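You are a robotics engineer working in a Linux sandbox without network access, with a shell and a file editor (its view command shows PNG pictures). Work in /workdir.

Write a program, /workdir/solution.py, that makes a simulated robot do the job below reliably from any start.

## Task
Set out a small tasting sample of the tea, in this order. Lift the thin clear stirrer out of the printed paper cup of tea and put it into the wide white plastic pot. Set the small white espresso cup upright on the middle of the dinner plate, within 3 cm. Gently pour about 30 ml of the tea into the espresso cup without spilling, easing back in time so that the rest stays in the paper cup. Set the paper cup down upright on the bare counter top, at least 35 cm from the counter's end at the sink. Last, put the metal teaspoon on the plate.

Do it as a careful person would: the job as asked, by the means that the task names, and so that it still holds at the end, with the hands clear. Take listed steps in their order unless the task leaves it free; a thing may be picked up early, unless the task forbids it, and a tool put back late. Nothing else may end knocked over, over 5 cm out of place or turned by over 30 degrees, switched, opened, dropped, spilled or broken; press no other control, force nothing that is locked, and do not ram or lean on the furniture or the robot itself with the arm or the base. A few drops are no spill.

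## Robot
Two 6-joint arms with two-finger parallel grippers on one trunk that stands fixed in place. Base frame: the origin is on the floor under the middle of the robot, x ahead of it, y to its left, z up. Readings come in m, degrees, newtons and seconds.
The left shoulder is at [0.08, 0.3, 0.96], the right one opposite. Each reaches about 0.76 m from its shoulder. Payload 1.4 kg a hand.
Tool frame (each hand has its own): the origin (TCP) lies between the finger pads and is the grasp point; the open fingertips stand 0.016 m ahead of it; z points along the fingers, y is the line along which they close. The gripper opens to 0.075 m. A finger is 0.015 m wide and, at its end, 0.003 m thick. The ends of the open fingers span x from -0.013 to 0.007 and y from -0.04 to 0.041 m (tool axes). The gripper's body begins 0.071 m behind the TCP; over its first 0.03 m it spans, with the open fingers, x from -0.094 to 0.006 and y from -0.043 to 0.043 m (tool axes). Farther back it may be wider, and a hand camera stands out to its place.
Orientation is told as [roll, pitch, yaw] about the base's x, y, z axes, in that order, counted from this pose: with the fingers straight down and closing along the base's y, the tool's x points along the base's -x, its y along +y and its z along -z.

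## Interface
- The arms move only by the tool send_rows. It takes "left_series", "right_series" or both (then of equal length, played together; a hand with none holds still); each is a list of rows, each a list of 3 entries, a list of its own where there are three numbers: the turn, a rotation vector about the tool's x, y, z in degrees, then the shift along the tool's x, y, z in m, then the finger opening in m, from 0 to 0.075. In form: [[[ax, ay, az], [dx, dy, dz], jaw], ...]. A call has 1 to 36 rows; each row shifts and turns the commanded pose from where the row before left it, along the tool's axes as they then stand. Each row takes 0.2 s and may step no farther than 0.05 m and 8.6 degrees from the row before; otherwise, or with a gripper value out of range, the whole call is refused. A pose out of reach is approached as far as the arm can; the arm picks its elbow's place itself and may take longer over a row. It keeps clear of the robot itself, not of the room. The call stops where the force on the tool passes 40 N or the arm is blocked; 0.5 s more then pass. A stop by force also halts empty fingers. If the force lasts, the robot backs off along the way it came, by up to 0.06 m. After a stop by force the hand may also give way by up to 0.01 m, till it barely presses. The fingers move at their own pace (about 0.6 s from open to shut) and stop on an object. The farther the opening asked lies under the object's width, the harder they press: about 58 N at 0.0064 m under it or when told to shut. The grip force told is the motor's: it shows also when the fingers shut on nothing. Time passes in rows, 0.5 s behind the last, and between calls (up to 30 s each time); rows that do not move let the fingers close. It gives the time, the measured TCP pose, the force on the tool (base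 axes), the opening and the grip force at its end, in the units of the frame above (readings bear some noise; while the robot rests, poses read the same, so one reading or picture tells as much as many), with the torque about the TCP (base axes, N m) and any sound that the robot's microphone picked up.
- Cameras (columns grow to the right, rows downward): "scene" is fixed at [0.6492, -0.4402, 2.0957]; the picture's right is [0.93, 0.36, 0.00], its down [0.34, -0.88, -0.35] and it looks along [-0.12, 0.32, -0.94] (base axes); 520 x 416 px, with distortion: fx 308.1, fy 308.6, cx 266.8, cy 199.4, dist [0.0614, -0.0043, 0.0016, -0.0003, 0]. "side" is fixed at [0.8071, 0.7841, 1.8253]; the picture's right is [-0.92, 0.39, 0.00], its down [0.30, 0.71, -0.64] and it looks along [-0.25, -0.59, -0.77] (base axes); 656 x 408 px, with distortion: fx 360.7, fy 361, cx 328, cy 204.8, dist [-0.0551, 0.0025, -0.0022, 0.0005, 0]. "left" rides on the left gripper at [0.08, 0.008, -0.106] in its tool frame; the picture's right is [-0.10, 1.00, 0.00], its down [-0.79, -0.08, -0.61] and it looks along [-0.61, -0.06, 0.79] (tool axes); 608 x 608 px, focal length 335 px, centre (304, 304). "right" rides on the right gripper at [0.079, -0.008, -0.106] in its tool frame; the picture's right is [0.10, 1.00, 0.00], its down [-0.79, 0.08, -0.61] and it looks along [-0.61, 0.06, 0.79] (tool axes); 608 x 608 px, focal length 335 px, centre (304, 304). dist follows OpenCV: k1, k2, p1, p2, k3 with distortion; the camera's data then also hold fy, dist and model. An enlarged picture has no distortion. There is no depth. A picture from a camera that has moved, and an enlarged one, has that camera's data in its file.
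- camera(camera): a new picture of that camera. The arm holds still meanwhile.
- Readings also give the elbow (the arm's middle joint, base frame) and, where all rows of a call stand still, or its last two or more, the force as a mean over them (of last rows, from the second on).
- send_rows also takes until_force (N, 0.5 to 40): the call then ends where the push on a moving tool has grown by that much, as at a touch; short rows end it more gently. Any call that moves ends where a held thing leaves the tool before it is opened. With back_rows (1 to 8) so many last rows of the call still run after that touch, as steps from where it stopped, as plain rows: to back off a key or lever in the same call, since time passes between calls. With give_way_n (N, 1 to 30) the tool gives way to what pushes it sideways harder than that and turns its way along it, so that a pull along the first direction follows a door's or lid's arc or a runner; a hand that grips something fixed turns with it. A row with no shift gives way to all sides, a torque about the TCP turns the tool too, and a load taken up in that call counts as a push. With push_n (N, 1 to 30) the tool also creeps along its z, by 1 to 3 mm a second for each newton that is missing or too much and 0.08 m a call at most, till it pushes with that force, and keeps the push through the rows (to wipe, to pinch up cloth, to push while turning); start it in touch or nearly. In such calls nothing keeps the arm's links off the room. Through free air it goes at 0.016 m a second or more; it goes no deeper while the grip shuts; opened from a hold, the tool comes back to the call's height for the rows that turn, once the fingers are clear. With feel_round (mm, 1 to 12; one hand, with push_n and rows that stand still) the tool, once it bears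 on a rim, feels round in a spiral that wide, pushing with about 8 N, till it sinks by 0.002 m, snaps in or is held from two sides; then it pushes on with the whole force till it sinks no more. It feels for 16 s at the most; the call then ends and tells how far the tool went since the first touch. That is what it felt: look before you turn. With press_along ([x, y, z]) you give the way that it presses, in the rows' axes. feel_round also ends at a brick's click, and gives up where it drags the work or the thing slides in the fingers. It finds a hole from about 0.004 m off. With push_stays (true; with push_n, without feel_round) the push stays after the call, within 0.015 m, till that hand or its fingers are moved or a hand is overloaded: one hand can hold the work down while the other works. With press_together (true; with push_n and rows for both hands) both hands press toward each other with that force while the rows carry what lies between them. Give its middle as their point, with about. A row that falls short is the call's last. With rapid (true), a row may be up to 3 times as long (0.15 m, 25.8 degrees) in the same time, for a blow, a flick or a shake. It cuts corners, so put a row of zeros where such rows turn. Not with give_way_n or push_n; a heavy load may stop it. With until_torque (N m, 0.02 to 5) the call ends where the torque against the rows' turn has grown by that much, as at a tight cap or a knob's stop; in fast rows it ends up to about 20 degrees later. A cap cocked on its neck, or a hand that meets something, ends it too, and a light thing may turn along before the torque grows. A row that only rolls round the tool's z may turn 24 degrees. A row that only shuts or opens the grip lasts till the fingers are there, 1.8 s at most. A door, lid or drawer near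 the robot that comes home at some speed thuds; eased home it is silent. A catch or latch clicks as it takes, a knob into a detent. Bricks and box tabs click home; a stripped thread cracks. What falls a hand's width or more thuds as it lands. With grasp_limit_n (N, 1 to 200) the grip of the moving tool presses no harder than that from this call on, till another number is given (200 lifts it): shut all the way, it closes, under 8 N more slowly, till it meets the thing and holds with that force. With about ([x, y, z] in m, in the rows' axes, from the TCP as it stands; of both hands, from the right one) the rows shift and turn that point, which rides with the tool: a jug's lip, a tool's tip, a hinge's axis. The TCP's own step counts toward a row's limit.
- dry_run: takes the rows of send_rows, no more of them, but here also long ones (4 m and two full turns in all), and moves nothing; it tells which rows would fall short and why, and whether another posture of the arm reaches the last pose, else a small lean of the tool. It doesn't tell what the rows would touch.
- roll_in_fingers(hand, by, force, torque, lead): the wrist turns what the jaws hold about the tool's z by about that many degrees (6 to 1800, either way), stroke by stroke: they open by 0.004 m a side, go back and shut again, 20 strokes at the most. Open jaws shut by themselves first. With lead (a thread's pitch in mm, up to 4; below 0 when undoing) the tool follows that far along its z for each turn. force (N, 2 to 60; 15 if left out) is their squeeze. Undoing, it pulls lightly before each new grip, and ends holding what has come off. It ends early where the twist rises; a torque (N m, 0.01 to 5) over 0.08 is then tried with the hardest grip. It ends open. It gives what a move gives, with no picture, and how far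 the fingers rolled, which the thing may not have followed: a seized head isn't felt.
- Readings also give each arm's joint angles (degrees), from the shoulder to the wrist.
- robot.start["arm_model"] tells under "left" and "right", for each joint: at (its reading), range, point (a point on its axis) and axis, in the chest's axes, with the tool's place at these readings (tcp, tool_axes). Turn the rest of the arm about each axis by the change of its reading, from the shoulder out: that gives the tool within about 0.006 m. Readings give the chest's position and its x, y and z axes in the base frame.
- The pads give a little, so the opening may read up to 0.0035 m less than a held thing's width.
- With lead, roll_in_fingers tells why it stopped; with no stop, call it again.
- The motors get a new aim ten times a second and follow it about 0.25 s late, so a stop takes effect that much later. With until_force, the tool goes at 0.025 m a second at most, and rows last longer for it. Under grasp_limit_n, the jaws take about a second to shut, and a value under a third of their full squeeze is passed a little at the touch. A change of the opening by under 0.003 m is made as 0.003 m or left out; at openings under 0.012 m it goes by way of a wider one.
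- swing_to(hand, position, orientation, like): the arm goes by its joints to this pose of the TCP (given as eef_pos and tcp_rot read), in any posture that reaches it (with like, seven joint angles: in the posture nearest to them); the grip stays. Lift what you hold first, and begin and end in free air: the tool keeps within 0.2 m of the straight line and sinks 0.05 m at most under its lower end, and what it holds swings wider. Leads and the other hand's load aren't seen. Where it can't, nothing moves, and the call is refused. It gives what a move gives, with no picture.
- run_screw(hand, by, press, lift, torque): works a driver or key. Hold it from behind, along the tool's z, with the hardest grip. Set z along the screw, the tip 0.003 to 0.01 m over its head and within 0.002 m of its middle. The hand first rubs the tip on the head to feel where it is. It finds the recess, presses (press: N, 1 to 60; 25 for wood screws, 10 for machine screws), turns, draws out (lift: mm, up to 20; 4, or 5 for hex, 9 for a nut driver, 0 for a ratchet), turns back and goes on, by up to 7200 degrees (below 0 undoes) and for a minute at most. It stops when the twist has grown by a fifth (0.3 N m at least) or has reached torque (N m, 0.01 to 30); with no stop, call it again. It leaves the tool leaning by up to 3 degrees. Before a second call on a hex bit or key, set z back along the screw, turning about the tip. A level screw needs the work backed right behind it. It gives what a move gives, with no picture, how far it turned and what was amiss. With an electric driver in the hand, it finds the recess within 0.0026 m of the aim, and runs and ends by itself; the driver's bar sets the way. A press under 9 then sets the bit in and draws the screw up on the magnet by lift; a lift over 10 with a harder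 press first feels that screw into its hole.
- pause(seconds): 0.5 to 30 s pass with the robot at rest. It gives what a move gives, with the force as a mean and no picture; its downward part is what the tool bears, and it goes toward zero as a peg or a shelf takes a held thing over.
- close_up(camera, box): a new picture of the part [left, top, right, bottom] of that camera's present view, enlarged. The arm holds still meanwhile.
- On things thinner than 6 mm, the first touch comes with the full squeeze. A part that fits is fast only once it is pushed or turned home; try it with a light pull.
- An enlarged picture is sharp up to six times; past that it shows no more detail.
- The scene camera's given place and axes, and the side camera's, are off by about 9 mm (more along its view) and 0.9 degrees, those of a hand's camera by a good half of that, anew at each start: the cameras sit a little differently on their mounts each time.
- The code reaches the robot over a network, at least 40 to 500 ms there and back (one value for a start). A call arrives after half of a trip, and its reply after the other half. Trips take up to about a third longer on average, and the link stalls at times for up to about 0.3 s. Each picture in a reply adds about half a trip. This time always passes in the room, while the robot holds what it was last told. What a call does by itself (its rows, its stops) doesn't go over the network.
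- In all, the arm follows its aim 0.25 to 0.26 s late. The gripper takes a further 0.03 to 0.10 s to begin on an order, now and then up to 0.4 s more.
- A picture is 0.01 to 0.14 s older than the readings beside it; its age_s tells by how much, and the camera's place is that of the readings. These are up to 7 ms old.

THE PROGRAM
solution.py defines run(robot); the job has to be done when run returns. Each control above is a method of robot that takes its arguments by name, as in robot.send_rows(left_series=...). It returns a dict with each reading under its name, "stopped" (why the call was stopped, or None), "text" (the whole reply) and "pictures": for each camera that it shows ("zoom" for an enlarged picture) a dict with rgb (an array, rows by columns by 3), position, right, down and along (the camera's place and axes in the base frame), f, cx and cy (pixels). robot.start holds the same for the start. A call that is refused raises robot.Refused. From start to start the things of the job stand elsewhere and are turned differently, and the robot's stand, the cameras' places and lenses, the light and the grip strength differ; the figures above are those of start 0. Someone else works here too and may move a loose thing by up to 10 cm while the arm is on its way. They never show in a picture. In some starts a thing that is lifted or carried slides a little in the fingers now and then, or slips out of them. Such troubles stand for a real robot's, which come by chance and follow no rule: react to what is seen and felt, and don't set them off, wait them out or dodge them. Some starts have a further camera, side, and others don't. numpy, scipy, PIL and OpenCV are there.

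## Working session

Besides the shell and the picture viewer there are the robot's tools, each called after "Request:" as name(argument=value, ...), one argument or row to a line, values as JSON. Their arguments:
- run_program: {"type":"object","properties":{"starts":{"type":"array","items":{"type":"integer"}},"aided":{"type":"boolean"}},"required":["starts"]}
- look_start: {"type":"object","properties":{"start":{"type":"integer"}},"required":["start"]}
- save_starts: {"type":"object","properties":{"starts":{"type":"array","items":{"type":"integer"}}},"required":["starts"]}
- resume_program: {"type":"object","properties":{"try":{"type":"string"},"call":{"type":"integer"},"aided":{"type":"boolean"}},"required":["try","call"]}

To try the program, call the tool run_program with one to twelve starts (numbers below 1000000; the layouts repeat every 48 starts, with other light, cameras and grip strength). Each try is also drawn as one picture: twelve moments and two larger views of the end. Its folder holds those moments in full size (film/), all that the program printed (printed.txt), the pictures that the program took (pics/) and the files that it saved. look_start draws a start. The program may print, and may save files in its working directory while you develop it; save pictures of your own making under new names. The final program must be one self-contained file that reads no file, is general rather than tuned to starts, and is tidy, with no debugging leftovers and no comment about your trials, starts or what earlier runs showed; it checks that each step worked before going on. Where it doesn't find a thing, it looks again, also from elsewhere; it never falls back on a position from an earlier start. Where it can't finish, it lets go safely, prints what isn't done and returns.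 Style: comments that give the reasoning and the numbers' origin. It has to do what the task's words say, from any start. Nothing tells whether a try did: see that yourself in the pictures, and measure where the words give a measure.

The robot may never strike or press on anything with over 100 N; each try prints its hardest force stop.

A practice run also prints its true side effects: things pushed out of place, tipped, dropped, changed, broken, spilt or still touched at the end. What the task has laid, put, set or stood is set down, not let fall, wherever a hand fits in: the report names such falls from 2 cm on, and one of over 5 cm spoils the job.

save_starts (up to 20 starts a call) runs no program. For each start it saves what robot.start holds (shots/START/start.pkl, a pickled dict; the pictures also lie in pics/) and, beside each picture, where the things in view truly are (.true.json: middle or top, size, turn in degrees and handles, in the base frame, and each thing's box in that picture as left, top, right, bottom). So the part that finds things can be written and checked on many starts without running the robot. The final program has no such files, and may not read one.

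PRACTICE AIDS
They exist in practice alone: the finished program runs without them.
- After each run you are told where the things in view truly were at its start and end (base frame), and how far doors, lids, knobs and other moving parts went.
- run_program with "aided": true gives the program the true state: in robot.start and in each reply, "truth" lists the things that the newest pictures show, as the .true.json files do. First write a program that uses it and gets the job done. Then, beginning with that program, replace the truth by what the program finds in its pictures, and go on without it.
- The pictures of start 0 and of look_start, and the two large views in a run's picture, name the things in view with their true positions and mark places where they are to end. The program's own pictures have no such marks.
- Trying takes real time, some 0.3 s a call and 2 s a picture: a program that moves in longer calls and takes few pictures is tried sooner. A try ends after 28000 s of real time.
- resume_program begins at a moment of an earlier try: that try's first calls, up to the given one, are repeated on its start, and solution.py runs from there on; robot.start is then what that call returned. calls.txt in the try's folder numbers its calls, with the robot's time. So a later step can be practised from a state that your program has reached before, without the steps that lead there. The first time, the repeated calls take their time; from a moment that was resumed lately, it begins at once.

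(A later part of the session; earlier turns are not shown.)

```bash
cd /workdir && cat src/c_arm.py
```

```text
# ---------------------------------------------------------------------------- the arms
# Link sizes are those of robot.start["arm_model"], reduced to a closed form: a turntable, three
# parallel hinges and a wrist whose last two axes meet.
SHOULDER_OUT, UPPER_ARM, FOREARM, FOREARM_BEND, WRIST_LINK = 0.02, 0.2639, 0.2522, 13.78, 0.074
WRIST = np.array([-0.044, 0.0, -0.1663])   # where the last two axes meet, in the tool's frame
LINK_RADIUS, OPEN = 0.04, 0.075

# The hand as balls (x, y, z, radius) in the tool's frame, from side views of it. A finger's y
# counts from its pad. The hand's camera is a 2 cm cube on a rod and hangs lowest when the fingers point ahead.
FINGER_BALLS = np.array([
    [0.005, 0.001, 0.014, 0.002], [-0.004, 0.001, 0.014, 0.002], [0.003, 0.003, -0.002, 0.004],
    [-0.014, 0.003, 0.0, 0.004], [0.0, 0.006, -0.02, 0.007], [-0.026, 0.006, -0.02, 0.007],
    [-0.004, 0.012, -0.048, 0.012], [-0.035, 0.012, -0.046, 0.012], [-0.06, 0.012, -0.056, 0.011],
    [-0.082, 0.012, -0.061, 0.01]])
BODY_BALLS = np.array(
    [[x, y, -0.083, 0.016] for x in (-0.008, -0.044, -0.08) for y in (-0.032, 0, 0.032)]
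    + [[-0.044, 0, -0.125, 0.033], [-0.044, 0, -0.166, 0.042], [0.092, 0, -0.122, 0.016]]
    + [[x, 0, -0.126, 0.008] for x in (0.0, 0.025, 0.05, 0.07)])

# A finger's silhouette in the hand's camera: outer edge, tip, inner edge.
FINGER_EDGE = np.array([[0.007, 0.0197, -0.04], [0.007, 0.0076, -0.011], [0.007, 0.0027, 0.016],
                        [0.007, 0.0001, 0.016], [-0.006, 0.0001, 0.0157], [-0.031, 0.0009, -0.015],
                        [-0.0433, 0.0017, -0.03]])
FINGER_BASE = np.array([[x, y, -0.062] for x in (0.008, -0.06) for y in (0.0, 0.027)])
PALM = np.array([[x, y, z] for x in (0.008, -0.09) for y in (-0.066, 0.066) for z in (-0.063, -0.09)])


def both_fingers(points, opening):
    out = points + np.eye(points.shape[1])[1] * opening / 2
    return out, out * (1 - 2 * np.eye(points.shape[1])[1])


def straight(start, end, count=12):
    """Poses along a straight line and an even turn, both ends included."""
    share = np.linspace(0, 1, count)[:, None]
    spin = rotvec_of(start[:3, :3].T @ end[:3, :3])
    return rigid(start[:3, :3] @ turn(share * spin), start[:3, 3] + share * (end[:3, 3] - start[:3, 3]))


def backed(poses, back, up):
    """Tool poses drawn back level, against the way that the fingers point, and raised."""
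    ahead = (poses[..., :3, 2] - 0.2 * poses[..., :3, 0]) * [1, 1, 0]   # x tells when the fingers point down
    return shifted(poses, up * UP - back * unit(ahead))


class Arm:
    """One arm. Its poses are told in the frame of the map; `offset` and `twist` say how the
    tool truly lies against its readings, and each look through the hand's camera renews them."""

    def __init__(self, cell, side):
        self.cell, self.side = cell, side
        self.sign = 1 if side == "right" else -1
        model, chest = cell.robot.start["arm_model"][side], cell.robot.start["chest position"]
        self.root = np.array([*model["point"][0][:2], model["point"][1][2]]) + chest
        self.limits = np.delete(model["range"], 2, axis=0)   # the third entry is no joint
        self.offset, self.twist = np.zeros(3), np.eye(3)
        self.usual = None          # offset and twist at the first look
        self.mount = None          # correction of the camera's place on the hand, once measured
        self.command = self.reading()
        self.jaw = OPEN
        self.exit = None           # how far back and up it has to go to be clear of a thing
        self.load = None           # the thing held,
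        self.grip = None           # and its pose in the tool's frame

    # -- where it is

    def told(self, what):
        return self.cell.readings[f"{self.side}_{what}"]

    def reading(self):
        angles = Rotation.from_euler("xyz", self.told("tcp_rot"), degrees=True)
        return rigid(angles.as_matrix() @ FINGERS_DOWN, self.told("eef_pos"))

    def from_readings(self, poses):
        return rigid(poses[..., :3, :3] @ self.twist, poses[..., :3, 3] + self.offset)

    def to_readings(self, poses):
        return rigid(poses[..., :3, :3] @ self.twist.T, poses[..., :3, 3] - self.offset)

    @property
    def pose(self):
        return self.from_readings(self.reading())

    def azimuth_of(self, place):
        return bearing(place - self.root)

    # -- kinematics

    def solve(self, poses):
        """Joint angles, and the slack: the least of degrees to a joint's end and millimetres to full stretch."""
        poses = self.to_readings(poses)
        wrist = poses[..., :3, 3] + poses[..., :3, :3] @ WRIST - self.root
        swing = bearing(wrist)
        axes = about(2, -swing) @ poses[..., :3, :3]
        sideways = np.degrees(np.arcsin(np.clip(axes[..., 1, 2], -1, 1)))
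        dip = np.degrees(np.arctan2(-axes[..., 0, 2], -axes[..., 2, 2]))
        rest = np.swapaxes(about(1, dip) @ about(0, sideways) @ FINGERS_DOWN, -1, -2) @ axes
        out = np.hypot(wrist[..., 0], wrist[..., 1]) - SHOULDER_OUT + WRIST_LINK * np.sin(np.radians(dip))
        high = wrist[..., 2] + WRIST_LINK * np.cos(np.radians(dip))
        span = np.hypot(out, high)
        bend = np.arccos(np.clip((span ** 2 - UPPER_ARM ** 2 - FOREARM ** 2) / (2 * UPPER_ARM * FOREARM), -1, 1))
        shoulder = np.degrees(np.arctan2(out, high)
                              - np.arctan2(FOREARM * np.sin(bend), UPPER_ARM + FOREARM * np.cos(bend)))
        elbow = np.degrees(bend) + FOREARM_BEND
        joints = np.stack([self.sign * swing, shoulder, elbow, dip + 180 - shoulder - elbow,
                           90 - self.sign * sideways, self.sign * bearing(rest[..., :, 0])], -1)
        slack = np.minimum(joints - self.limits[:, 0], self.limits[:, 1] - joints).min(-1)
        # Near the turntable's axis, and with the wrist bent far aside, small moves need fast joints.
        return joints, np.minimum.reduce([slack, 1000 * (UPPER_ARM + FOREARM - span), 72 - np.abs(sideways),
                                          1000 * (np.hypot(wrist[..., 0], wrist[..., 1]) - 0.13)])

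    def skeleton(self, joints):
        """Shoulder, elbow, end of the forearm and wrist (... x 4 x 3), by the readings."""
        lean = np.radians(np.cumsum(joints[..., 1:4], -1) - [0, FOREARM_BEND, 0])
        lengths = np.array([UPPER_ARM, FOREARM, WRIST_LINK])
        out, high = (np.insert(np.cumsum(lengths * f(lean), -1), 0, 0, axis=-1) for f in (np.sin, np.cos))
        radial = heading(self.sign * joints[..., :1])
        return self.root + (out + SHOULDER_OUT)[..., None] * radial + high[..., None] * UP

    def forward(self, joints):
        axes = (about(2, self.sign * joints[..., 0]) @ about(1, joints[..., 1:4].sum(-1) - 180)
                @ about(0, self.sign * (90 - joints[..., 4])) @ FINGERS_DOWN @ about(2, self.sign * joints[..., 5]))
        return self.from_readings(rigid(axes, self.skeleton(joints)[..., 3, :] - axes @ WRIST))

    def around(self, start, end, count=16):
        """A path that is straight as seen from the turntable; it keeps an upright load upright."""
        swings = np.linspace(*(self.azimuth_of(p[:3, 3]) for p in (start, end)), count)
        table = rigid(about(2, swings), self.root)
        return table @ straight(np.linalg.inv(table[0]) @ start, np.linalg.inv(table[-1]) @ end, count)

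    def by_joints(self, start, end, count=16):
        path = self.forward(np.linspace(self.solve(start)[0], self.solve(end)[0], count))
        return np.concatenate([start[None], path[1:-1], end[None]])

    def facing(self, azimuth, radius, height, pitch):
        """A tool pose that points straight away from the turntable."""
        return rigid(pointing(azimuth, pitch), self.root * [1, 1, 0] + radius * heading(azimuth) + height * UP)

    def balls(self, poses, opening, grips=None, load=None):
        """Balls (... x n x 4) that stand for the hand, its load and the arm's links at these poses."""
        own = np.vstack([*both_fingers(FINGER_BALLS, opening), BODY_BALLS])
        bones = self.skeleton(self.solve(poses)[0]) + self.offset
        links = [bones[..., k, :] + share * (bones[..., k + 1, :] - bones[..., k, :])
                 for k, count in enumerate((5, 5, 2)) for share in np.arange(count) / count]
        middles, radii = [carry(poses, own[:, :3]), np.stack(links, -2)], [own[:, 3], [LINK_RADIUS] * len(links)]
        if grips is not None:
            hull = (load or self.load).hull
            middles, radii = middles + [carry(poses @ grips, hull)], radii + [[0.001] * len(hull)]
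        middles = np.concatenate(middles, -2)
        return np.concatenate([middles, np.concatenate(radii)[:, None] + 0 * middles[..., :1]], -1)

    # -- moving

    def send(self, commands, **options):
        """Plays poses, told as readings, one to a row; returns why it stopped, or None."""
        for first in range(0, len(commands), 36):
            chain = np.concatenate([self.command[None], commands[first:first + 36]])
            steps = np.linalg.inv(chain[:-1]) @ chain[1:]
            rows = [[np.degrees(rotvec_of(s[:3, :3])).tolist(), s[:3, 3].tolist(), self.jaw] for s in steps]
            reply = self.cell.call("send_rows", **{f"{self.side}_series": rows}, **options)
            self.command = chain[-1]
            if reply["stopped"] or "out of reach" in reply["text"]:
                self.command = self.reading()   # the robot, too, drops the rest of its aim
                return reply["stopped"] or "out of reach"
        return None

    def follow(self, path, speed, spin, keep_lag):
        """Runs along a path that begins at the tool, easing in and out, at up to m/s and degrees/s.

        The soft joints leave the tool some millimetres off its command. A long move ends with the
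        command on the path; keep_lag carries the present lag along, which suits short moves.
        """
        path = self.to_readings(path)
        spins = rotvec_of(np.swapaxes(path[:-1, :3, :3], 1, 2) @ path[1:, :3, :3])
        moves = np.diff(path[:, :3, 3], axis=0)
        joint_moves = np.abs(np.diff(self.solve(self.from_readings(path))[0], axis=0)).max(1)
        seconds = np.maximum.reduce([np.linalg.norm(moves, axis=1) / speed, joint_moves / 70,
                                     np.degrees(np.linalg.norm(spins, axis=1)) / spin]) + 1e-6
        clock = np.r_[0, np.cumsum(seconds)]
        count = int(np.ceil(clock[-1] / 0.2)) + 2
        pace = np.minimum(np.minimum(np.arange(1, count + 1), np.arange(count, 0, -1)) / 3, 1)
        pace = np.minimum(pace * max(1, clock[-1] / 0.2 / pace.sum()), 1)
        share = np.cumsum(pace) / pace.sum()
        at = np.interp(share * clock[-1], clock, np.arange(len(path)))
        k = np.minimum(at.astype(int), len(moves) - 1)
        part = (at - k)[:, None]
        poses = rigid(path[k, :3, :3] @ turn(part * spins[k]), path[k, :3, 3] + part * moves[k])
        left = np.ones((count, 1)) if keep_lag else 1 - share[:, None]
        lag_turn = rotvec_of(path[0, :3, :3].T @ self.command[:3, :3])
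        commands = rigid(poses[:, :3, :3] @ turn(left * lag_turn),
                         poses[:, :3, 3] + left * (self.command[:3, 3] - path[0, :3, 3]))
        return self.send(commands)

    def go(self, path, speed, spin, keep_lag=False):
        """A move that has to get through."""
        stopped = self.follow(path, speed, spin, keep_lag)
        if self.load is not None and not self.holding():
            raise Trouble(f"the {self.load.name} has slipped out of the fingers")
        if stopped and stopped != "out of reach":
            raise Trouble(f"the {self.side} arm was stopped: {stopped}")

    def slide(self, goal, speed=0.08, spin=25.0, keep_lag=False):
        self.go(straight(self.pose, goal), speed, spin, keep_lag)

    def touch_down(self, goal):
        """Comes down on the goal and feels for the surface: there the tool stops following its command."""
        self.slide(goal, 0.04)
        stalls = 0
        for _ in range(8):
            before = self.pose[2, 3]
            self.slide(shifted(self.pose, -0.004 * UP), keep_lag=True)
            stalls = stalls + 1 if before - self.pose[2, 3] < 0.0015 else 0
            # Friction alone can swallow a step or two, so a stall well above the goal has to last.
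            if stalls > (0 if self.pose[2, 3] < goal[2, 3] + 0.003 else 2):
                return
        raise Trouble(f"the {self.side} hand finds nothing under it")

    def settle(self, goal, within=0.002, tries=3):
        """Works the command against the joints' friction till the tool is at the goal."""
        for _ in range(tries):
            miss = np.linalg.inv(self.pose) @ goal
            if np.linalg.norm(miss[:3, 3]) < within and np.linalg.norm(rotvec_of(miss[:3, :3])) < 0.025:
                return
            self.slide(goal, keep_lag=True)

    def set_jaw(self, opening, **options):
        self.jaw = float(opening)
        self.send(self.command[None], **options)
        return self.told("gripper_width")

    def holding(self):
        """Whether the fingers still feel their load."""
        low, high = self.load.widths
        return low < self.told("gripper_width") < high and self.told("gripper_force") > 3

    # -- looking

    def picture(self):
        """A picture of the hand's camera, told in the tool's frame."""
        view = View(self.cell.call("camera", camera=self.side)["pictures"][self.side])
        view = view.moved(np.linalg.inv(self.reading()))
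        if self.mount is None:
            self.mount = self.measure_mount(view)
        return view.moved(self.mount).without(PALM)

    def past_fingers(self, view):
        """Such a picture told in the map, with the fingers and their load masked."""
        hulls = list(both_fingers(np.vstack([FINGER_EDGE, FINGER_BASE]), self.told("gripper_width")))
        if self.load is not None:
            hulls.append(carry(self.grip, self.load.hull))
        return view.without(*hulls).moved(self.pose)

    def measure_mount(self, view):
        """The camera sits up to 1 cm off its given place; the fingers in its picture tell where."""
        points, along = polyline(FINGER_EDGE, [20, 12, 4, 8, 14, 10])
        outline = np.vstack(both_fingers(points, self.told("gripper_width"))), np.vstack(both_fingers(along, 0))
        shifts = box_of_shifts(view, 0.014, 0.001, 0.014, 0.002)
        start = np.r_[shifts[edge_match(view, outline, shifts, 1.2).argmax()], 0, 0, 0]
        x, found, _ = fit(view, lambda x: placed(outline, rigid(turn(x[3:]), x[:3])), start,
                          [0.006] * 3 + [0.008] * 3, (4, 3, 2, 2))
        if found.mean() < 0.7:
            raise Trouble(f"the {self.side} camera does not show its fingers")
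        return np.linalg.inv(rigid(turn(x[3:]), x[:3]))

    def sight(self, view, thing, others, doubt=0.012, twist_doubt=1.2):
        """Finds how the tool truly lies by laying the map's things on a picture of its camera.

        `thing` decides where the hand is, within `doubt` of the present belief; the others help
        with its tilt. Returns whether the thing was there; if not, nothing is changed.
        """
        view, tcp = self.past_fingers(view), self.pose[:3, 3]
        things = [thing] + [t for t in others if t is not thing]
        outlines = [self.in_sight(view, t, things) for t in things]
        if len(outlines[0][0]) < 25:
            return False
        owner = np.concatenate([np.full(len(o[0]), k) for k, o in enumerate(outlines)])
        points, along = join(outlines)

        def error(x):   # a shift, and a turn about the TCP
            return shifted(rigid(turn(x[3:6]), x[:3]) @ rigid(place=-tcp), tcp)

        def outline_at(x):   # each of the others may stand a little off its place in the map
            own = np.pad(x[6:].reshape(-1, 2), ((1, 0), (0, 1)))
            return placed((points + own[owner], along), error(x))

        # The map's heights are exact, so up and down only the arm's own few millimetres are in doubt.
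        spread = [doubt, doubt, 0.005] + [np.radians(twist_doubt)] * 3 + [0.002] * (2 * len(things) - 2)
        shifts = box_of_shifts(view, doubt, doubt / 12, doubt, doubt / 3)
        match = edge_match(view, outlines[0], shifts, 1.5) - 0.03 * (shifts ** 2).sum(1) / doubt ** 2
        x = fit(view, lambda x: placed(outlines[0], error(x)), np.r_[shifts[match.argmax()], 0, 0, 0],
                spread[:6], (8, 6, 4))[0]
        # A round thing leaves the turn about its axis open: try which one suits the others.
        x, field = np.pad(x, (0, len(spread) - 6)), edge_field(view, 2.0)
        spin = np.r_[np.cross(UP, tcp - thing.place), UP, np.zeros(len(spread) - 6)] * np.radians(twist_doubt)
        x = x + spin * max(np.linspace(-2.5, 2.5, 21),
                           key=lambda k: agreement(view, field, outline_at(x + k * spin)).sum() - 2 * k * k)
        x, found, seen = fit(view, outline_at, x, spread, (6, 4, 3, 2, 2))
        share = found[owner == 0].sum() / max(seen[owner == 0].sum(), 20)
        true = np.linalg.inv(error(x)) @ self.pose
        self.cell.note("sight", self, view, outline_at(x), thing, share, true)  # DEBUG
        if share < 0.4 or np.linalg.norm(true[:3, 3] - tcp) > 2 * doubt:
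            return False
        reading = self.reading()
        self.offset, self.twist = true[:3, 3] - reading[:3, 3], reading[:3, :3].T @ true[:3, :3]
        return True

    def misses(self, view, thing, others):
        """Whether a picture plainly shows that the thing is not where the map has it."""
        view = self.past_fingers(view)
        outline = self.in_sight(view, thing, others)
        return len(outline[0]) > 40 and edge_match(view, outline, box_of_shifts(view, 0.004, 0.001), 1.2).max() < 0.2

    @staticmethod
    def in_sight(view, thing, things):
        """The part of a thing's outline that neither the hand nor a nearer vessel hides."""
        def distance(t):
            return np.linalg.norm(t.place - view.eye)

        nearer = [carry(t.pose, t.hull) for t in things if isinstance(t, Vessel) and t is not thing
                  and (distance(t) < distance(thing) or not isinstance(thing, Vessel))]
        points, along = thing.edges(view.eye)
        shows = sample(view.without(*nearer).clear, view.project(points)) > 0.99
        shows &= (points - view.eye) @ view.axes[2] > 0.02
        return points[shows], along[shows]

    def check_grip(self, view):
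        """Measures how the held vessel sits in the fingers; returns whether it was seen there."""
        points, along = self.load.edges(view.eye, self.grip)
        outline = points * [1, 1 - self.load.give * self.told("gripper_force"), 1], along

        def slip(x):
            return rigid(turn(x[3:]), x[:3])

        def fitted(start, spread):
            x, found, seen = fit(view, lambda x: placed(outline, slip(x)), start, spread, (4, 3, 2, 2))
            return found.sum() / max(seen.sum(), 20), x

        share, x = fitted(np.zeros(6), [0.002, 0.002, 0.002, 0.03, 0.03, 0.03])
        if share < 0.7:
            # Between the pads it can slide and swing about their common axis, but hardly otherwise.
            slides = np.stack(combinations(np.arange(-12, 13) * 0.0015, [-0.002, 0, 0.002], np.arange(-5, 6) * 0.003), 1)
            tries = []
            for swing in np.radians(np.arange(-21, 22, 3)):
                match = edge_match(view, placed(outline, rigid(turn([0, swing, 0]))), slides, 1.5)
                match -= 0.03 * ((slides ** 2).sum(1) / 0.015 ** 2 + (swing / 0.3) ** 2)
                tries.append((match.max(), *slides[match.argmax()], 0, swing, 0))
            slid = fitted(max(tries)[1:], [0.008, 0.002, 0.008, 0.03, 0.15, 0.03])
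            if slid[0] > share + 0.08:
                share, x = slid
        self.cell.note("grip", self, view, placed(outline, slip(x)), self.load, share, slip(x))  # DEBUG
        if share > 0.4:
            self.grip = slip(x) @ self.grip
        return share > 0.4
```

```bash
cd /workdir && cat src/d_survey.py
```

```text
# ---------------------------------------------------------------------------- the survey

def peaks(chart, thing, count):
    """The poses at which the thing's sign best fits a view from straight above."""
    field, parts = edge_field(chart, 1.0), thing.sign()
    level = COUNTER + parts[0][0][:, 2].mean()
    best, best_turn = np.full(field.shape[:2], -1.0), np.zeros(field.shape[:2])
    for angle in thing.turns:
        below_eye, score = rigid(about(2, angle), [*chart.eye[:2], COUNTER]), 1.0
        for part in parts:
            px, normal = pixel_normals(chart, placed(part, below_eye))
            px = (px - chart.centre).round().astype(int)
            half = np.abs(px).max()
            stencil = np.zeros((2 * half + 1, 2 * half + 1, 2), np.float32)
            np.add.at(stencil, (px[:, 1] + half, px[:, 0] + half), doubled(normal) / len(px))
            match = sum(cv2.filter2D(field[..., k], -1, stencil[..., k], borderType=cv2.BORDER_CONSTANT) for k in (0, 1))
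            score = score * np.maximum(match, 0) ** (1 / len(parts))
        best_turn[score > best] = angle
        best = np.maximum(best, score)
    found = []
    for _ in range(count):
        row, column = np.unravel_index(best.argmax(), best.shape)
        x, y, _ = chart.on_level(np.array([column, row]), level)
        found.append((best[row, column], rigid(about(2, best_turn[row, column]), [x, y, COUNTER])))
        cv2.circle(best, (int(column), int(row)), int(0.03 * chart.focal[0] / (chart.eye[2] - level)), -1.0, -1)
    return found


def from_above(views, low, high, pixel):
    """Merges pictures from one eye into a view straight down on a rectangle of the counter."""
    eye = views[0].eye
    x, y = np.meshgrid(np.arange(high[0], low[0], -pixel), np.arange(high[1], low[1], -pixel), indexing="ij")
    ground = np.dstack([x, y, np.full_like(x, COUNTER)])
    colour, weight = 0, 1e-9
    for view in views:
        px = view.project(ground)
        # Each picture fades out toward its border, so that no seam passes for an edge.
        fade = np.clip(np.minimum(px, view.size - 1 - px).min(-1), 0, 30) * (sample(view.clear, px) + 1e-6)
        colour, weight = colour + sample(view.rgb, px) * fade[..., None], weight + fade
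    chart = View({"rgb": (colour / weight[..., None]).astype(np.float32), "position": eye, "right": [0, -1, 0],
                  "down": [-1, 0, 0], "along": -UP, "f": (eye[2] - COUNTER) / pixel,
                  "cx": (high[1] - eye[1]) / pixel + 0.5, "cy": (high[0] - eye[0]) / pixel + 0.5})
    chart.clear = cv2.erode((weight > 0.5).astype(np.float32), np.ones((7, 7)))
    chart.ground = ground
    return chart


def counter_edges(chart, plate):
    """The x of the counter's front edge and the y of its end at the sink."""
    xs, ys = chart.ground[:, 0, 0], chart.ground[0, :, 1]
    # The end is the first dark gap to the right of the plate; a median along it passes over the things.
    rows = np.abs(xs - plate.place[0] + 0.08) < 0.2
    light = np.ma.median(np.ma.array(chart.lab[rows, :, 0], mask=chart.clear[rows] < 1), axis=0).filled(0)
    beside = ys < plate.place[1] - plate.radius - 0.01
    dark = beside & (light < 0.62 * np.median(light[beside][:40]))
    end = ys[dark.argmax() if dark.any() else -1]
    # The front is the first long straight edge between the plate and the robot.
    columns = (ys > end + 0.03) & (ys < end + 0.75)
    crosswise = -edge_field(chart, 1.2)[:, columns, 0]
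    crosswise = cv2.dilate(crosswise, np.ones((3, 1))).sum(1) / (chart.clear[:, columns].sum(1) + 20)
    line = (xs < plate.place[0] - plate.radius - 0.01) & (crosswise > 0.45)
    return xs[line.argmax() if line.any() else -1], end


def bare_room(chart, front, end):
    """For each point of the chart, the radius of plain steel-grey counter around it."""
    lab = cv2.GaussianBlur(chart.lab, (0, 0), 1.2)
    slope = np.sqrt(sum((cv2.Sobel(lab, -1, dx, 1 - dx, scale=1 / 8) ** 2).sum(2) for dx in (0, 1)))
    x, y = chart.ground[..., 0], chart.ground[..., 1]
    on_top = (x > front) & (y > end) & (chart.clear > 0)
    grey = np.median(lab[on_top & (x < front + 0.3) & (y < end + 0.7)], axis=0)
    # Stains and glare change by under 2 Lab units a pixel, the edges of things by more.
    plain = on_top & (slope < 2) & (np.linalg.norm((lab - grey)[..., 1:], axis=-1) < 10)
    room = cv2.distanceTransform(np.pad(plain, 1).astype(np.uint8), cv2.DIST_L2, 5)[1:-1, 1:-1] * (x[0, 0] - x[1, 0])
    # Plain patches on other things are cut off from the largest one, which is the counter.
    _, patch = cv2.connectedComponents((room > 0.01).astype(np.uint8))
    return room * (patch == np.bincount(patch[patch > 0], minlength=2).argmax())


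def tea_level(view, vessel):
    """Height of the tea's edge on the inner wall, or None if the vessel shows no tea."""
    levels = np.arange(vessel.floor + 0.001, vessel.height - 0.002, 0.0002)[:, None, None]
    out = heading(np.arange(0, 360, 3.0))
    edge = vessel.place + vessel.inside(levels) * out + levels * UP
    wet, dry = (sample(view.lab, view.project(edge + side * out)) for side in (-0.0009, 0.0009))
    shows = vessel.shows(edge, view.eye) * sample(view.clear, view.project(edge))
    darkening = ((dry - wet)[..., 0] * shows).sum(1) / (shows.sum(1) + 10)
    best = darkening.argmax()
    return levels[best].item() if darkening[best] > 5 else None


def leaning_stirrer(view, vessel):
    """The likeliest pose of a stirrer with its foot on the vessel's floor and its shaft on the
    rim, and how well that lies on the picture's edges (0 to 1)."""
    lean, askew, back = combinations(np.arange(0, 360, 1.5), np.arange(-30, 31, 6), [1, 0.6, 0.2, -0.3])
    foot = (vessel.place + (vessel.floor + 0.001) * UP
            - (back * (vessel.inside(vessel.floor) - 0.003))[:, None] * heading(lean + askew))
    axis = unit(vessel.place + vessel.height * UP + (vessel.inside(vessel.height) - 0.002) * heading(lean) - foot)
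    lengths = np.arange(0.015, Stirrer.length + 0.012, 0.003)
    points = foot[:, None] + lengths[:, None] * axis[:, None]
    field, line = edge_field(view, 0.7), (points, axis[:, None] + 0 * points)
    # It looks 2 to 6 mm wide as it is twisted. Past its top the edges have to end.
    weight = np.tile(vessel.shows(points, view.eye) * np.where(lengths < Stirrer.length, 1, -0.5), 2)
    match = np.max([(agreement(view, field, band(line, half, view.eye)) * weight).sum(1)
                    for half in (0.0012, 0.002, 0.003)], axis=0) / (np.maximum(weight, 0).sum(1) + 8)
    best = np.argmax(match - 0.03 * (1 - back) - 0.03 * (askew / 30) ** 2)   # it mostly slides right across
    slant = np.degrees(np.arccos(axis[best, 2]))
    return rigid(about(2, bearing(axis[best])) @ about(1, slant), foot[best]), match[best]


def handle_bearing(view, cup):
    """Which way the espresso cup's handle points."""
    angles = np.arange(0, 360, 2.0)
    handles = band(placed(cup.handle, rigid(about(2, angles), cup.place)), 0.0033, view.eye)
    rim = carry(cup.pose, circle(cup.radius, cup.height, 24)[0])
    return angles[agreement(view, edge_field(view.without(rim, rim=1), 0.8), handles).mean(1).argmax()]


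class Overhead:
    """The scene camera. What it shows is the map; each arm finds its own place in that map."""

    def __init__(self, cell):
        self.cell = cell
        self.lens = View(cell.robot.start["pictures"]["scene"])
        self.correction = np.eye(4)

    def prepared(self, picture):
        view = View(picture).moved(self.correction)
        for arm in self.cell.arms:
            for *middle, radius in arm.balls(arm.pose, arm.jaw, arm.grip):
                size = view.focal[0] * (radius + 0.004) / np.linalg.norm(middle - view.eye)
                cv2.circle(view.clear, view.project(np.array(middle)).round().astype(int).tolist(), int(size), 0, -1)
        return view

    def enlarge(self, middle, zoom):
        half = self.lens.size / zoom / 2
        middle = np.clip(middle, half, self.lens.size - half)
        box = np.r_[middle - half, middle + half].round().astype(int).tolist()
        return self.prepared(self.cell.call("close_up", camera="scene", box=box)["pictures"]["zoom"])

    def close_up(self, place, across=0.2):
        """The sharpest picture that shows this much around the place."""
        span = self.lens.focal[0] * across / np.linalg.norm(place - self.lens.eye)
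        return self.enlarge(self.lens.project(place), min(6.0, self.lens.size[1] / span))

    def chart(self):
        """All that the arms can reach, from one plain picture."""
        view = self.prepared(self.cell.call("camera", camera="scene")["pictures"]["scene"])
        return from_above([view], (0.15, -1.0), (1.0, 0.8), 0.0025)

    def fine_chart(self, low, high, pixel=0.0011):
        """A rectangle of the counter, pieced together from as many enlargements as it takes."""
        ground = np.stack(combinations(*np.linspace(low, high, 25).T, [COUNTER]), 1)
        px = self.lens.project(ground)
        px = px[((px > 0) & (px < self.lens.size)).all(1)]
        zoom = np.clip((self.lens.eye[2] - COUNTER) / self.lens.focal[0] / pixel, 1, 6)
        counts = np.ceil(np.ptp(px, axis=0) / (0.9 * self.lens.size / zoom))
        cell_size = np.ptp(px, axis=0) / counts + 1e-6
        tiles = np.unique((px - px.min(0)) // cell_size, axis=0)
        return from_above([self.enlarge(px.min(0) + (t + 0.5) * cell_size, zoom) for t in tiles], low, high, pixel)

    def examine(self, thing, guess, view=None):
        """Fits the thing to a close-up, within 15 mm of the guess. Returns its pose, the share
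        of its edges that were found there, and the close-up."""
        view = view or self.close_up(guess[:3, 3] + 0.03 * UP, 2 * thing.radius + 0.06)
        can_turn = len(thing.turns) > 1
        shifts, tries = np.stack(combinations(*[np.arange(-15, 16) * 0.001] * 2, [0]), 1), []
        for angle in np.arange(-6.0, 7, 2) if can_turn else [0.0]:
            turned = guess @ rigid(about(2, angle))
            match = edge_match(view, thing.edges(view.eye, turned), shifts, 1.0)
            tries.append((match.max(), shifted(turned, shifts[match.argmax()])))
        near = max(tries, key=lambda t: t[0])[1]

        def pose_at(x):
            return rigid(near[:3, :3] @ about(2, x[2]), near[:3, 3] + [x[0], x[1], 0])

        own = placed(thing.edges(view.eye, near), np.linalg.inv(near))
        x, found, _ = fit(view, lambda x: placed(own, pose_at(x)), np.zeros(3),
                          [0.005, 0.005, 3 if can_turn else 1e-3], (3, 2, 2))
        return pose_at(x), found.mean(), view

    def gauge(self, plate, view):
        """The camera's given height is off by a centimetre or two; the plate's size in a close-up tells."""
        outline = plate.edges(view.eye)
        ray = (plate.place - view.eye) / (plate.place - view.eye)[2]
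        x, _, _ = fit(view, lambda x: (outline[0] + [x[0], x[1], 0] + x[2] * ray, outline[1]),
                      np.zeros(3), [0.005, 0.005, 0.02], (4, 3, 2, 2))
        self.correction = rigid(place=-x[2] * ray) @ self.correction
        plate.pose = shifted(plate.pose, [x[0], x[1], 0])
```

```bash
cd /workdir && cat src/e_plan.py
```

```text
# ---------------------------------------------------------------------------- the map and the planner

class Cell:
    """The robot, the map of the counter, and ways through it."""

    def __init__(self, robot):
        self.robot, self.readings = robot, robot.start
        self.arms = [Arm(self, "right"), Arm(self, "left")]
        self.overhead = Overhead(self)
        self.plate, self.pot, self.cup, self.espresso = Plate(), Pot(), PaperCup(), EspressoCup()
        self.spoon, self.stirrer = Spoon(), Stirrer()
        self.front, self.end = 0.0, -9.0   # the counter's edges, once seen
        self.bare = None                   # rows of x, y and the radius of bare counter there

    def call(self, control, **arguments):
        reply = getattr(self.robot, control)(**arguments)
        if "left_eef_pos" in reply:
            self.readings = reply
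        return reply

    def holder(self, thing):
        return next((arm for arm in self.arms if arm.load is thing), None)

    def standing(self):
        things = self.plate, self.pot, self.cup, self.espresso, self.spoon, self.stirrer
        return [t for t in things if t.pose is not None and not self.holder(t)]

    def landmarks(self):
        return [t for t in self.standing() if t.seen and t not in (self.spoon, self.stirrer)]

    # -- weighing poses

    def gap(self, balls, skip=None):
        """The least distance of each set of balls from the counter and what stands on it."""
        x, y, z, r = np.moveaxis(balls, -1, 0)
        # Past the counter's end come the sink's rim, 5 cm higher, and farther on a pan 15 cm high.
        floor = COUNTER + np.interp(self.end - y, [0.02, 0.05, 0.13, 0.17], [0, 0.06, 0.06, 0.17]) * (x + r > self.front)
        if self.plate.pose is not None:
            floor = np.maximum(floor, self.plate.surface(balls[..., :3], 0.7 * r))
        gaps = z - r - floor + 0.012 * ((r > 0.0015) & (r < 0.005))   # the fingertips may touch down
        for px, py, radius, top in [post for t in self.standing() if t is not skip for post in t.posts()]:
            beside = np.maximum(np.hypot(x - px, y - py) - radius, 0)
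            gaps = np.minimum(gaps, np.hypot(beside, np.maximum(z - top, 0)) - r)
        return gaps.min(-1)

    def strain(self, arm, tools, opening, skip=None, grips=None, load=None):
        """A cost for each row of tool poses (... x k x 4 x 4): infinite where one is out of reach or
        collides, about 1 where it only just works, near 0 with 25 mm or degrees to spare."""
        joints, slack = arm.solve(tools)
        cost, reached = np.full(slack.shape[:-1], np.inf), slack.min(-1) > 1
        if reached.any():
            grips = None if grips is None else np.broadcast_to(grips, tools.shape)[reached]
            gap = self.gap(arm.balls(tools[reached], opening, grips, load), skip).min(-1)
            bent = ((joints[reached][..., 4:] - [90, 0]) / 140) ** 2   # a straight wrist errs least
            cost[reached] = (np.exp(-slack[reached].min(-1) / 12) + np.where(gap > 0, np.exp(-gap / 0.006), np.inf)
                             + bent.sum(-1).max(-1))
        return cost

    def access(self, arm, thing, tools, rise):
        """The cost of coming and going at these grasps with open fingers, and of lifting from them."""
        back, up = thing.approach
        ways = [backed(tools, share * back, share * up) for share in (0, 0.5, 1)] + [backed(tools, 0, rise)]
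        return self.strain(arm, np.stack(ways, -3), thing.opening, thing)

    def placing(self, thing, poses, costs, rise):
        """A function that weighs setting the thing down at each of the poses, for an arm and its grips."""
        def weigh(arm, grips):
            return costs[:, None] + self.access(arm, thing, poses[:, None] @ np.linalg.inv(grips), rise)

        return weigh

    def best_grasp(self, thing, weigh, rise):
        """The cost, arm, tool pose and grip that best suit both taking the thing and what `weigh` has to follow."""
        tools, grips, costs = thing.grasps()
        best = np.inf, None, None, None
        for arm in self.arms:
            cost = costs + self.access(arm, thing, tools, rise)
            cheapest = [k for k in np.argsort(cost)[:40] if np.isfinite(cost[k])]
            if cheapest:
                total = cost[cheapest] + weigh(arm, grips[cheapest]).min(0)
                k = cheapest[total.argmin()]
                best = min(best, (total.min(), arm, tools[k], grips[k]), key=lambda plan: plan[0])
        return best

    def bare_spots(self, room):
        """Places with this much bare counter around them that are clear of the things as they now stand."""
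        spots = self.bare[self.bare[:, 2] > room]
        for thing in self.standing():
            reach = 0.07 if thing is self.spoon else thing.radius
            spots = spots[np.linalg.norm(spots[:, :2] - thing.place[:2], axis=1) > reach + room]
        spots = spots[spots[:, 0] < self.plate.place[0]]   # farther back the tall clutter begins
        return np.c_[spots[:, :2], np.full(len(spots), COUNTER)], 0.5 * np.exp((room - spots[:, 2]) / 0.015)

    def stopovers(self, thing, weigh, rise):
        """Poses on the counter, each with the cost of taking the thing anew there and finishing."""
        spots, crowded = self.bare_spots(0.075 if thing is self.spoon else 0.055)
        near = np.argsort(np.linalg.norm(spots - (thing.place + self.plate.place) / 2, axis=1))[:150:3]
        k, angle = combinations(near, np.arange(0, 360, 15))
        poses, (_, grips, costs) = rigid(about(2, angle), spots[k.astype(int)]), thing.grasps()
        onward = np.full(len(poses), np.inf)
        for arm in self.arms:
            finish = costs + weigh(arm, grips).min(0)
            good = [g for g in np.argsort(finish)[:6] if np.isfinite(finish[g])]
            if good:
                taking = self.placing(thing, poses, crowded[k.astype(int)], rise)(arm, grips[good])
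                onward = np.minimum(onward, (taking + finish[good]).min(1))
        return poses[np.isfinite(onward)], onward[np.isfinite(onward)]

    # -- travelling

    def travel(self, arm, goal):
        """Takes the lowest way to the goal that keeps 25 mm from everything, as far as its ends allow."""
        start, ways = arm.pose, []
        for lift, pull in [(None, 0)] + [(lift, pull) for lift in (0, 0.025, 0.05, 0.09, 0.14) for pull in (0, 0.06)]:
            top = max(start[2, 3], goal[2, 3]) + (lift or 0)
            a, b = (p if lift is None else shifted(p, (top - p[2, 3]) * UP - pull * heading(arm.azimuth_of(p[:3, 3])))
                    for p in (start, goal))
            for across in (arm.around, arm.by_joints):
                path = np.concatenate([straight(start, a, 5)[:-1], across(a, b, 24), straight(b, goal, 5)[1:]])
                joints, slack = arm.solve(path)
                if slack.min() < min(2, slack[0], slack[-1]) - 0.01 or np.abs(np.diff(joints, axis=0)).max() > 30:
                    continue
                if isinstance(arm.load, Vessel) and tilt_of(path @ arm.grip).max() > tilt_of(start @ arm.grip) + 12:
                    continue
                gap = self.gap(arm.balls(path, arm.jaw, arm.grip))
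                allowed = [gap[k] + 0.25 * np.linalg.norm(path[:, :3, 3] - path[k, :3, 3], axis=1) for k in (0, -1)]
                ways.append(((gap - np.minimum(np.minimum(*allowed), 0.025)).min(), path))
            if ways and max(way[0] for way in ways) > -0.004:
                break
        spare, path = max(ways, key=lambda way: min(way[0], -0.004), default=(-1, None))
        if spare < -0.018:
            raise Trouble(f"no clear way for the {arm.side} arm")
        arm.go(path, *((0.12, 25) if isinstance(arm.load, Vessel) else (0.2, 38)))

    def vantage(self, arm, tool, back, up):
        """A pose with room around it, as nearly as can be this far back and up from the tool pose."""
        less, more = combinations([0, 0.02, 0.04, 0.07, 0.1], [-0.03, -0.015, 0, 0.02, 0.04, 0.07])
        poses = backed(tool, (back - less)[:, None], (up + more)[:, None])
        cost = self.strain(arm, poses[:, None], arm.jaw, grips=arm.grip) + 4 * np.hypot(less, more)
        return poses[cost.argmin()]

    def rest(self, arm):
        """Raises an empty hand over the things and swings it out to its side, off the counter."""
        parked = arm.facing(-70.0 * arm.sign, 0.33, COUNTER + 0.23, 65)
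        if np.linalg.norm(arm.pose[:3, 3] - parked[:3, 3]) > 0.05:
            if arm.pose[2, 3] < COUNTER + 0.13:
                arm.slide(self.vantage(arm, arm.pose, 0.01, COUNTER + 0.15 - arm.pose[2, 3]), 0.15)
            arm.jaw = OPEN
            self.travel(arm, parked)
        if arm.usual:
            arm.offset, arm.twist = arm.usual

    def step_aside(self, arm, thing, margin):
        """Takes a loaded hand, over the counter, out of the scene camera's line of sight to the thing."""
        swing, inward = combinations(np.arange(-50, 51, 5.0), np.arange(-0.04, 0.33, 0.02))
        table = rigid(about(2, swing), arm.root) @ rigid(place=-arm.root)
        poses = table @ shifted(arm.pose, 0.01 * UP - inward[:, None] * heading(arm.azimuth_of(arm.pose[:3, 3])))
        balls, sight = arm.balls(poses, arm.jaw, arm.grip), unit(self.overhead.lens.eye - thing.place)
        clear = (np.linalg.norm(np.cross(balls[..., :3] - thing.place, sight), axis=-1) - balls[..., 3]).min(1)
        cost = (self.strain(arm, poses[:, None], arm.jaw, grips=arm.grip) + (poses[:, 0, 3] < self.front + 0.05)
                + 60 * np.maximum(thing.radius + margin - clear, 0)
                + 2 * np.linalg.norm(poses[:, :3, 3] - arm.pose[:3, 3], axis=1))
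        self.travel(arm, poses[cost.argmin()])

    # -- finding things

    def confirm(self, thing, guess, view=None):
        """Whether the thing stands about at the guess; if so, the map takes over all that is seen of it."""
        if thing is not self.plate and self.plate.seen:
            guess = rigid(guess[:3, :3], [*guess[:2, 3], self.plate.surface(guess[:3, 3])])
        pose, share, view = self.overhead.examine(thing, guess, view)
        self.note("examine", None, view, thing.edges(view.eye, pose), thing, share, pose)  # DEBUG
        if share < 0.55:
            return False
        thing.pose, thing.view = pose, view
        if thing is self.espresso:
            thing.pose = rigid(about(2, handle_bearing(view, thing)), thing.place)
        return True

    def lookouts(self):
        """Pictures of the counter from the empty hands, each taken from over the front edge."""
        for arm in [arm for arm in self.arms if arm.load is None]:
            for target in ([0.55, -0.6 * arm.sign, 0], [0.55, -0.15 * arm.sign, 0]):
                self.calibrate(arm)
                self.travel(arm, arm.facing(arm.azimuth_of(np.array(target)), 0.33, COUNTER + 0.27, 62))
                view = arm.picture()
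                any(arm.sight(view, thing, self.landmarks()) for thing in self.landmarks())
                yield arm.past_fingers(view)
            self.rest(arm)

    def search(self, thing, chart):
        """Looks for the thing all over the counter: in the plain chart, in enlargements, then through the hands."""
        def found_in(chart, view=None):
            others = [t for t in self.landmarks() if t not in (thing, self.plate)]
            for score, guess in peaks(chart, thing, 6):
                free = all(np.linalg.norm((guess[:3, 3] - t.place)[:2]) > t.radius for t in others)
                self.note("peak", None, chart, None, thing, score, guess)  # DEBUG
                if score > 0.25 and free and self.confirm(thing, guess, view):
                    return True
            return False

        if thing is not self.spoon and found_in(chart):   # the spoon is too thin for the plain chart
            return True
        if not self.plate.seen:
            return found_in(self.overhead.fine_chart((0.25, -0.8), (0.95, 0.6), 0.002))
        low, high = (self.front - 0.03, self.end - 0.03), (self.plate.place[0] + 0.15, self.end + 0.55)
        farther = (low[0], high[1] - 0.15), (high[0], high[1] + 0.35)
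        if any(found_in(self.overhead.fine_chart(*part)) for part in ((low, high), farther)):
            return True
        return any(found_in(from_above([view], low, farther[1], 0.0011), view) for view in self.lookouts())

    def locate(self, things):
        """Brings the map up to date on these things and returns a chart, if one had to be made."""
        for thing in things:
            thing.seen = thing.pose is not None and self.confirm(thing, thing.pose)
        for thing in things:
            if not thing.seen:
                thing.seen = self.search(thing, self.overhead.chart())

    def calibrate(self, arm):
        """The arm's first look: from high up, at all the things. Its readings may be 6 degrees off, the map 3 cm."""
        if arm.usual:
            return
        middle = np.mean([t.place for t in self.landmarks()], axis=0)
        for aside, pitch in ((0, 48), (15, 40), (-15, 56)):
            arm.jaw = OPEN
            self.travel(arm, arm.facing(arm.azimuth_of(middle) + aside, 0.36, COUNTER + 0.25, pitch))
            try:
                view = arm.picture()
            except Trouble:
                continue
            if any(arm.sight(view, thing, self.landmarks(), 0.04, 3.0) for thing in self.landmarks()):
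                arm.usual = arm.offset, arm.twist
                for other in self.arms:   # most of the offset is the map's, and so the same for both
                    other.offset = other.offset if other.usual else arm.offset
                return
        raise Trouble(f"the {arm.side} hand's camera does not find the things")
```

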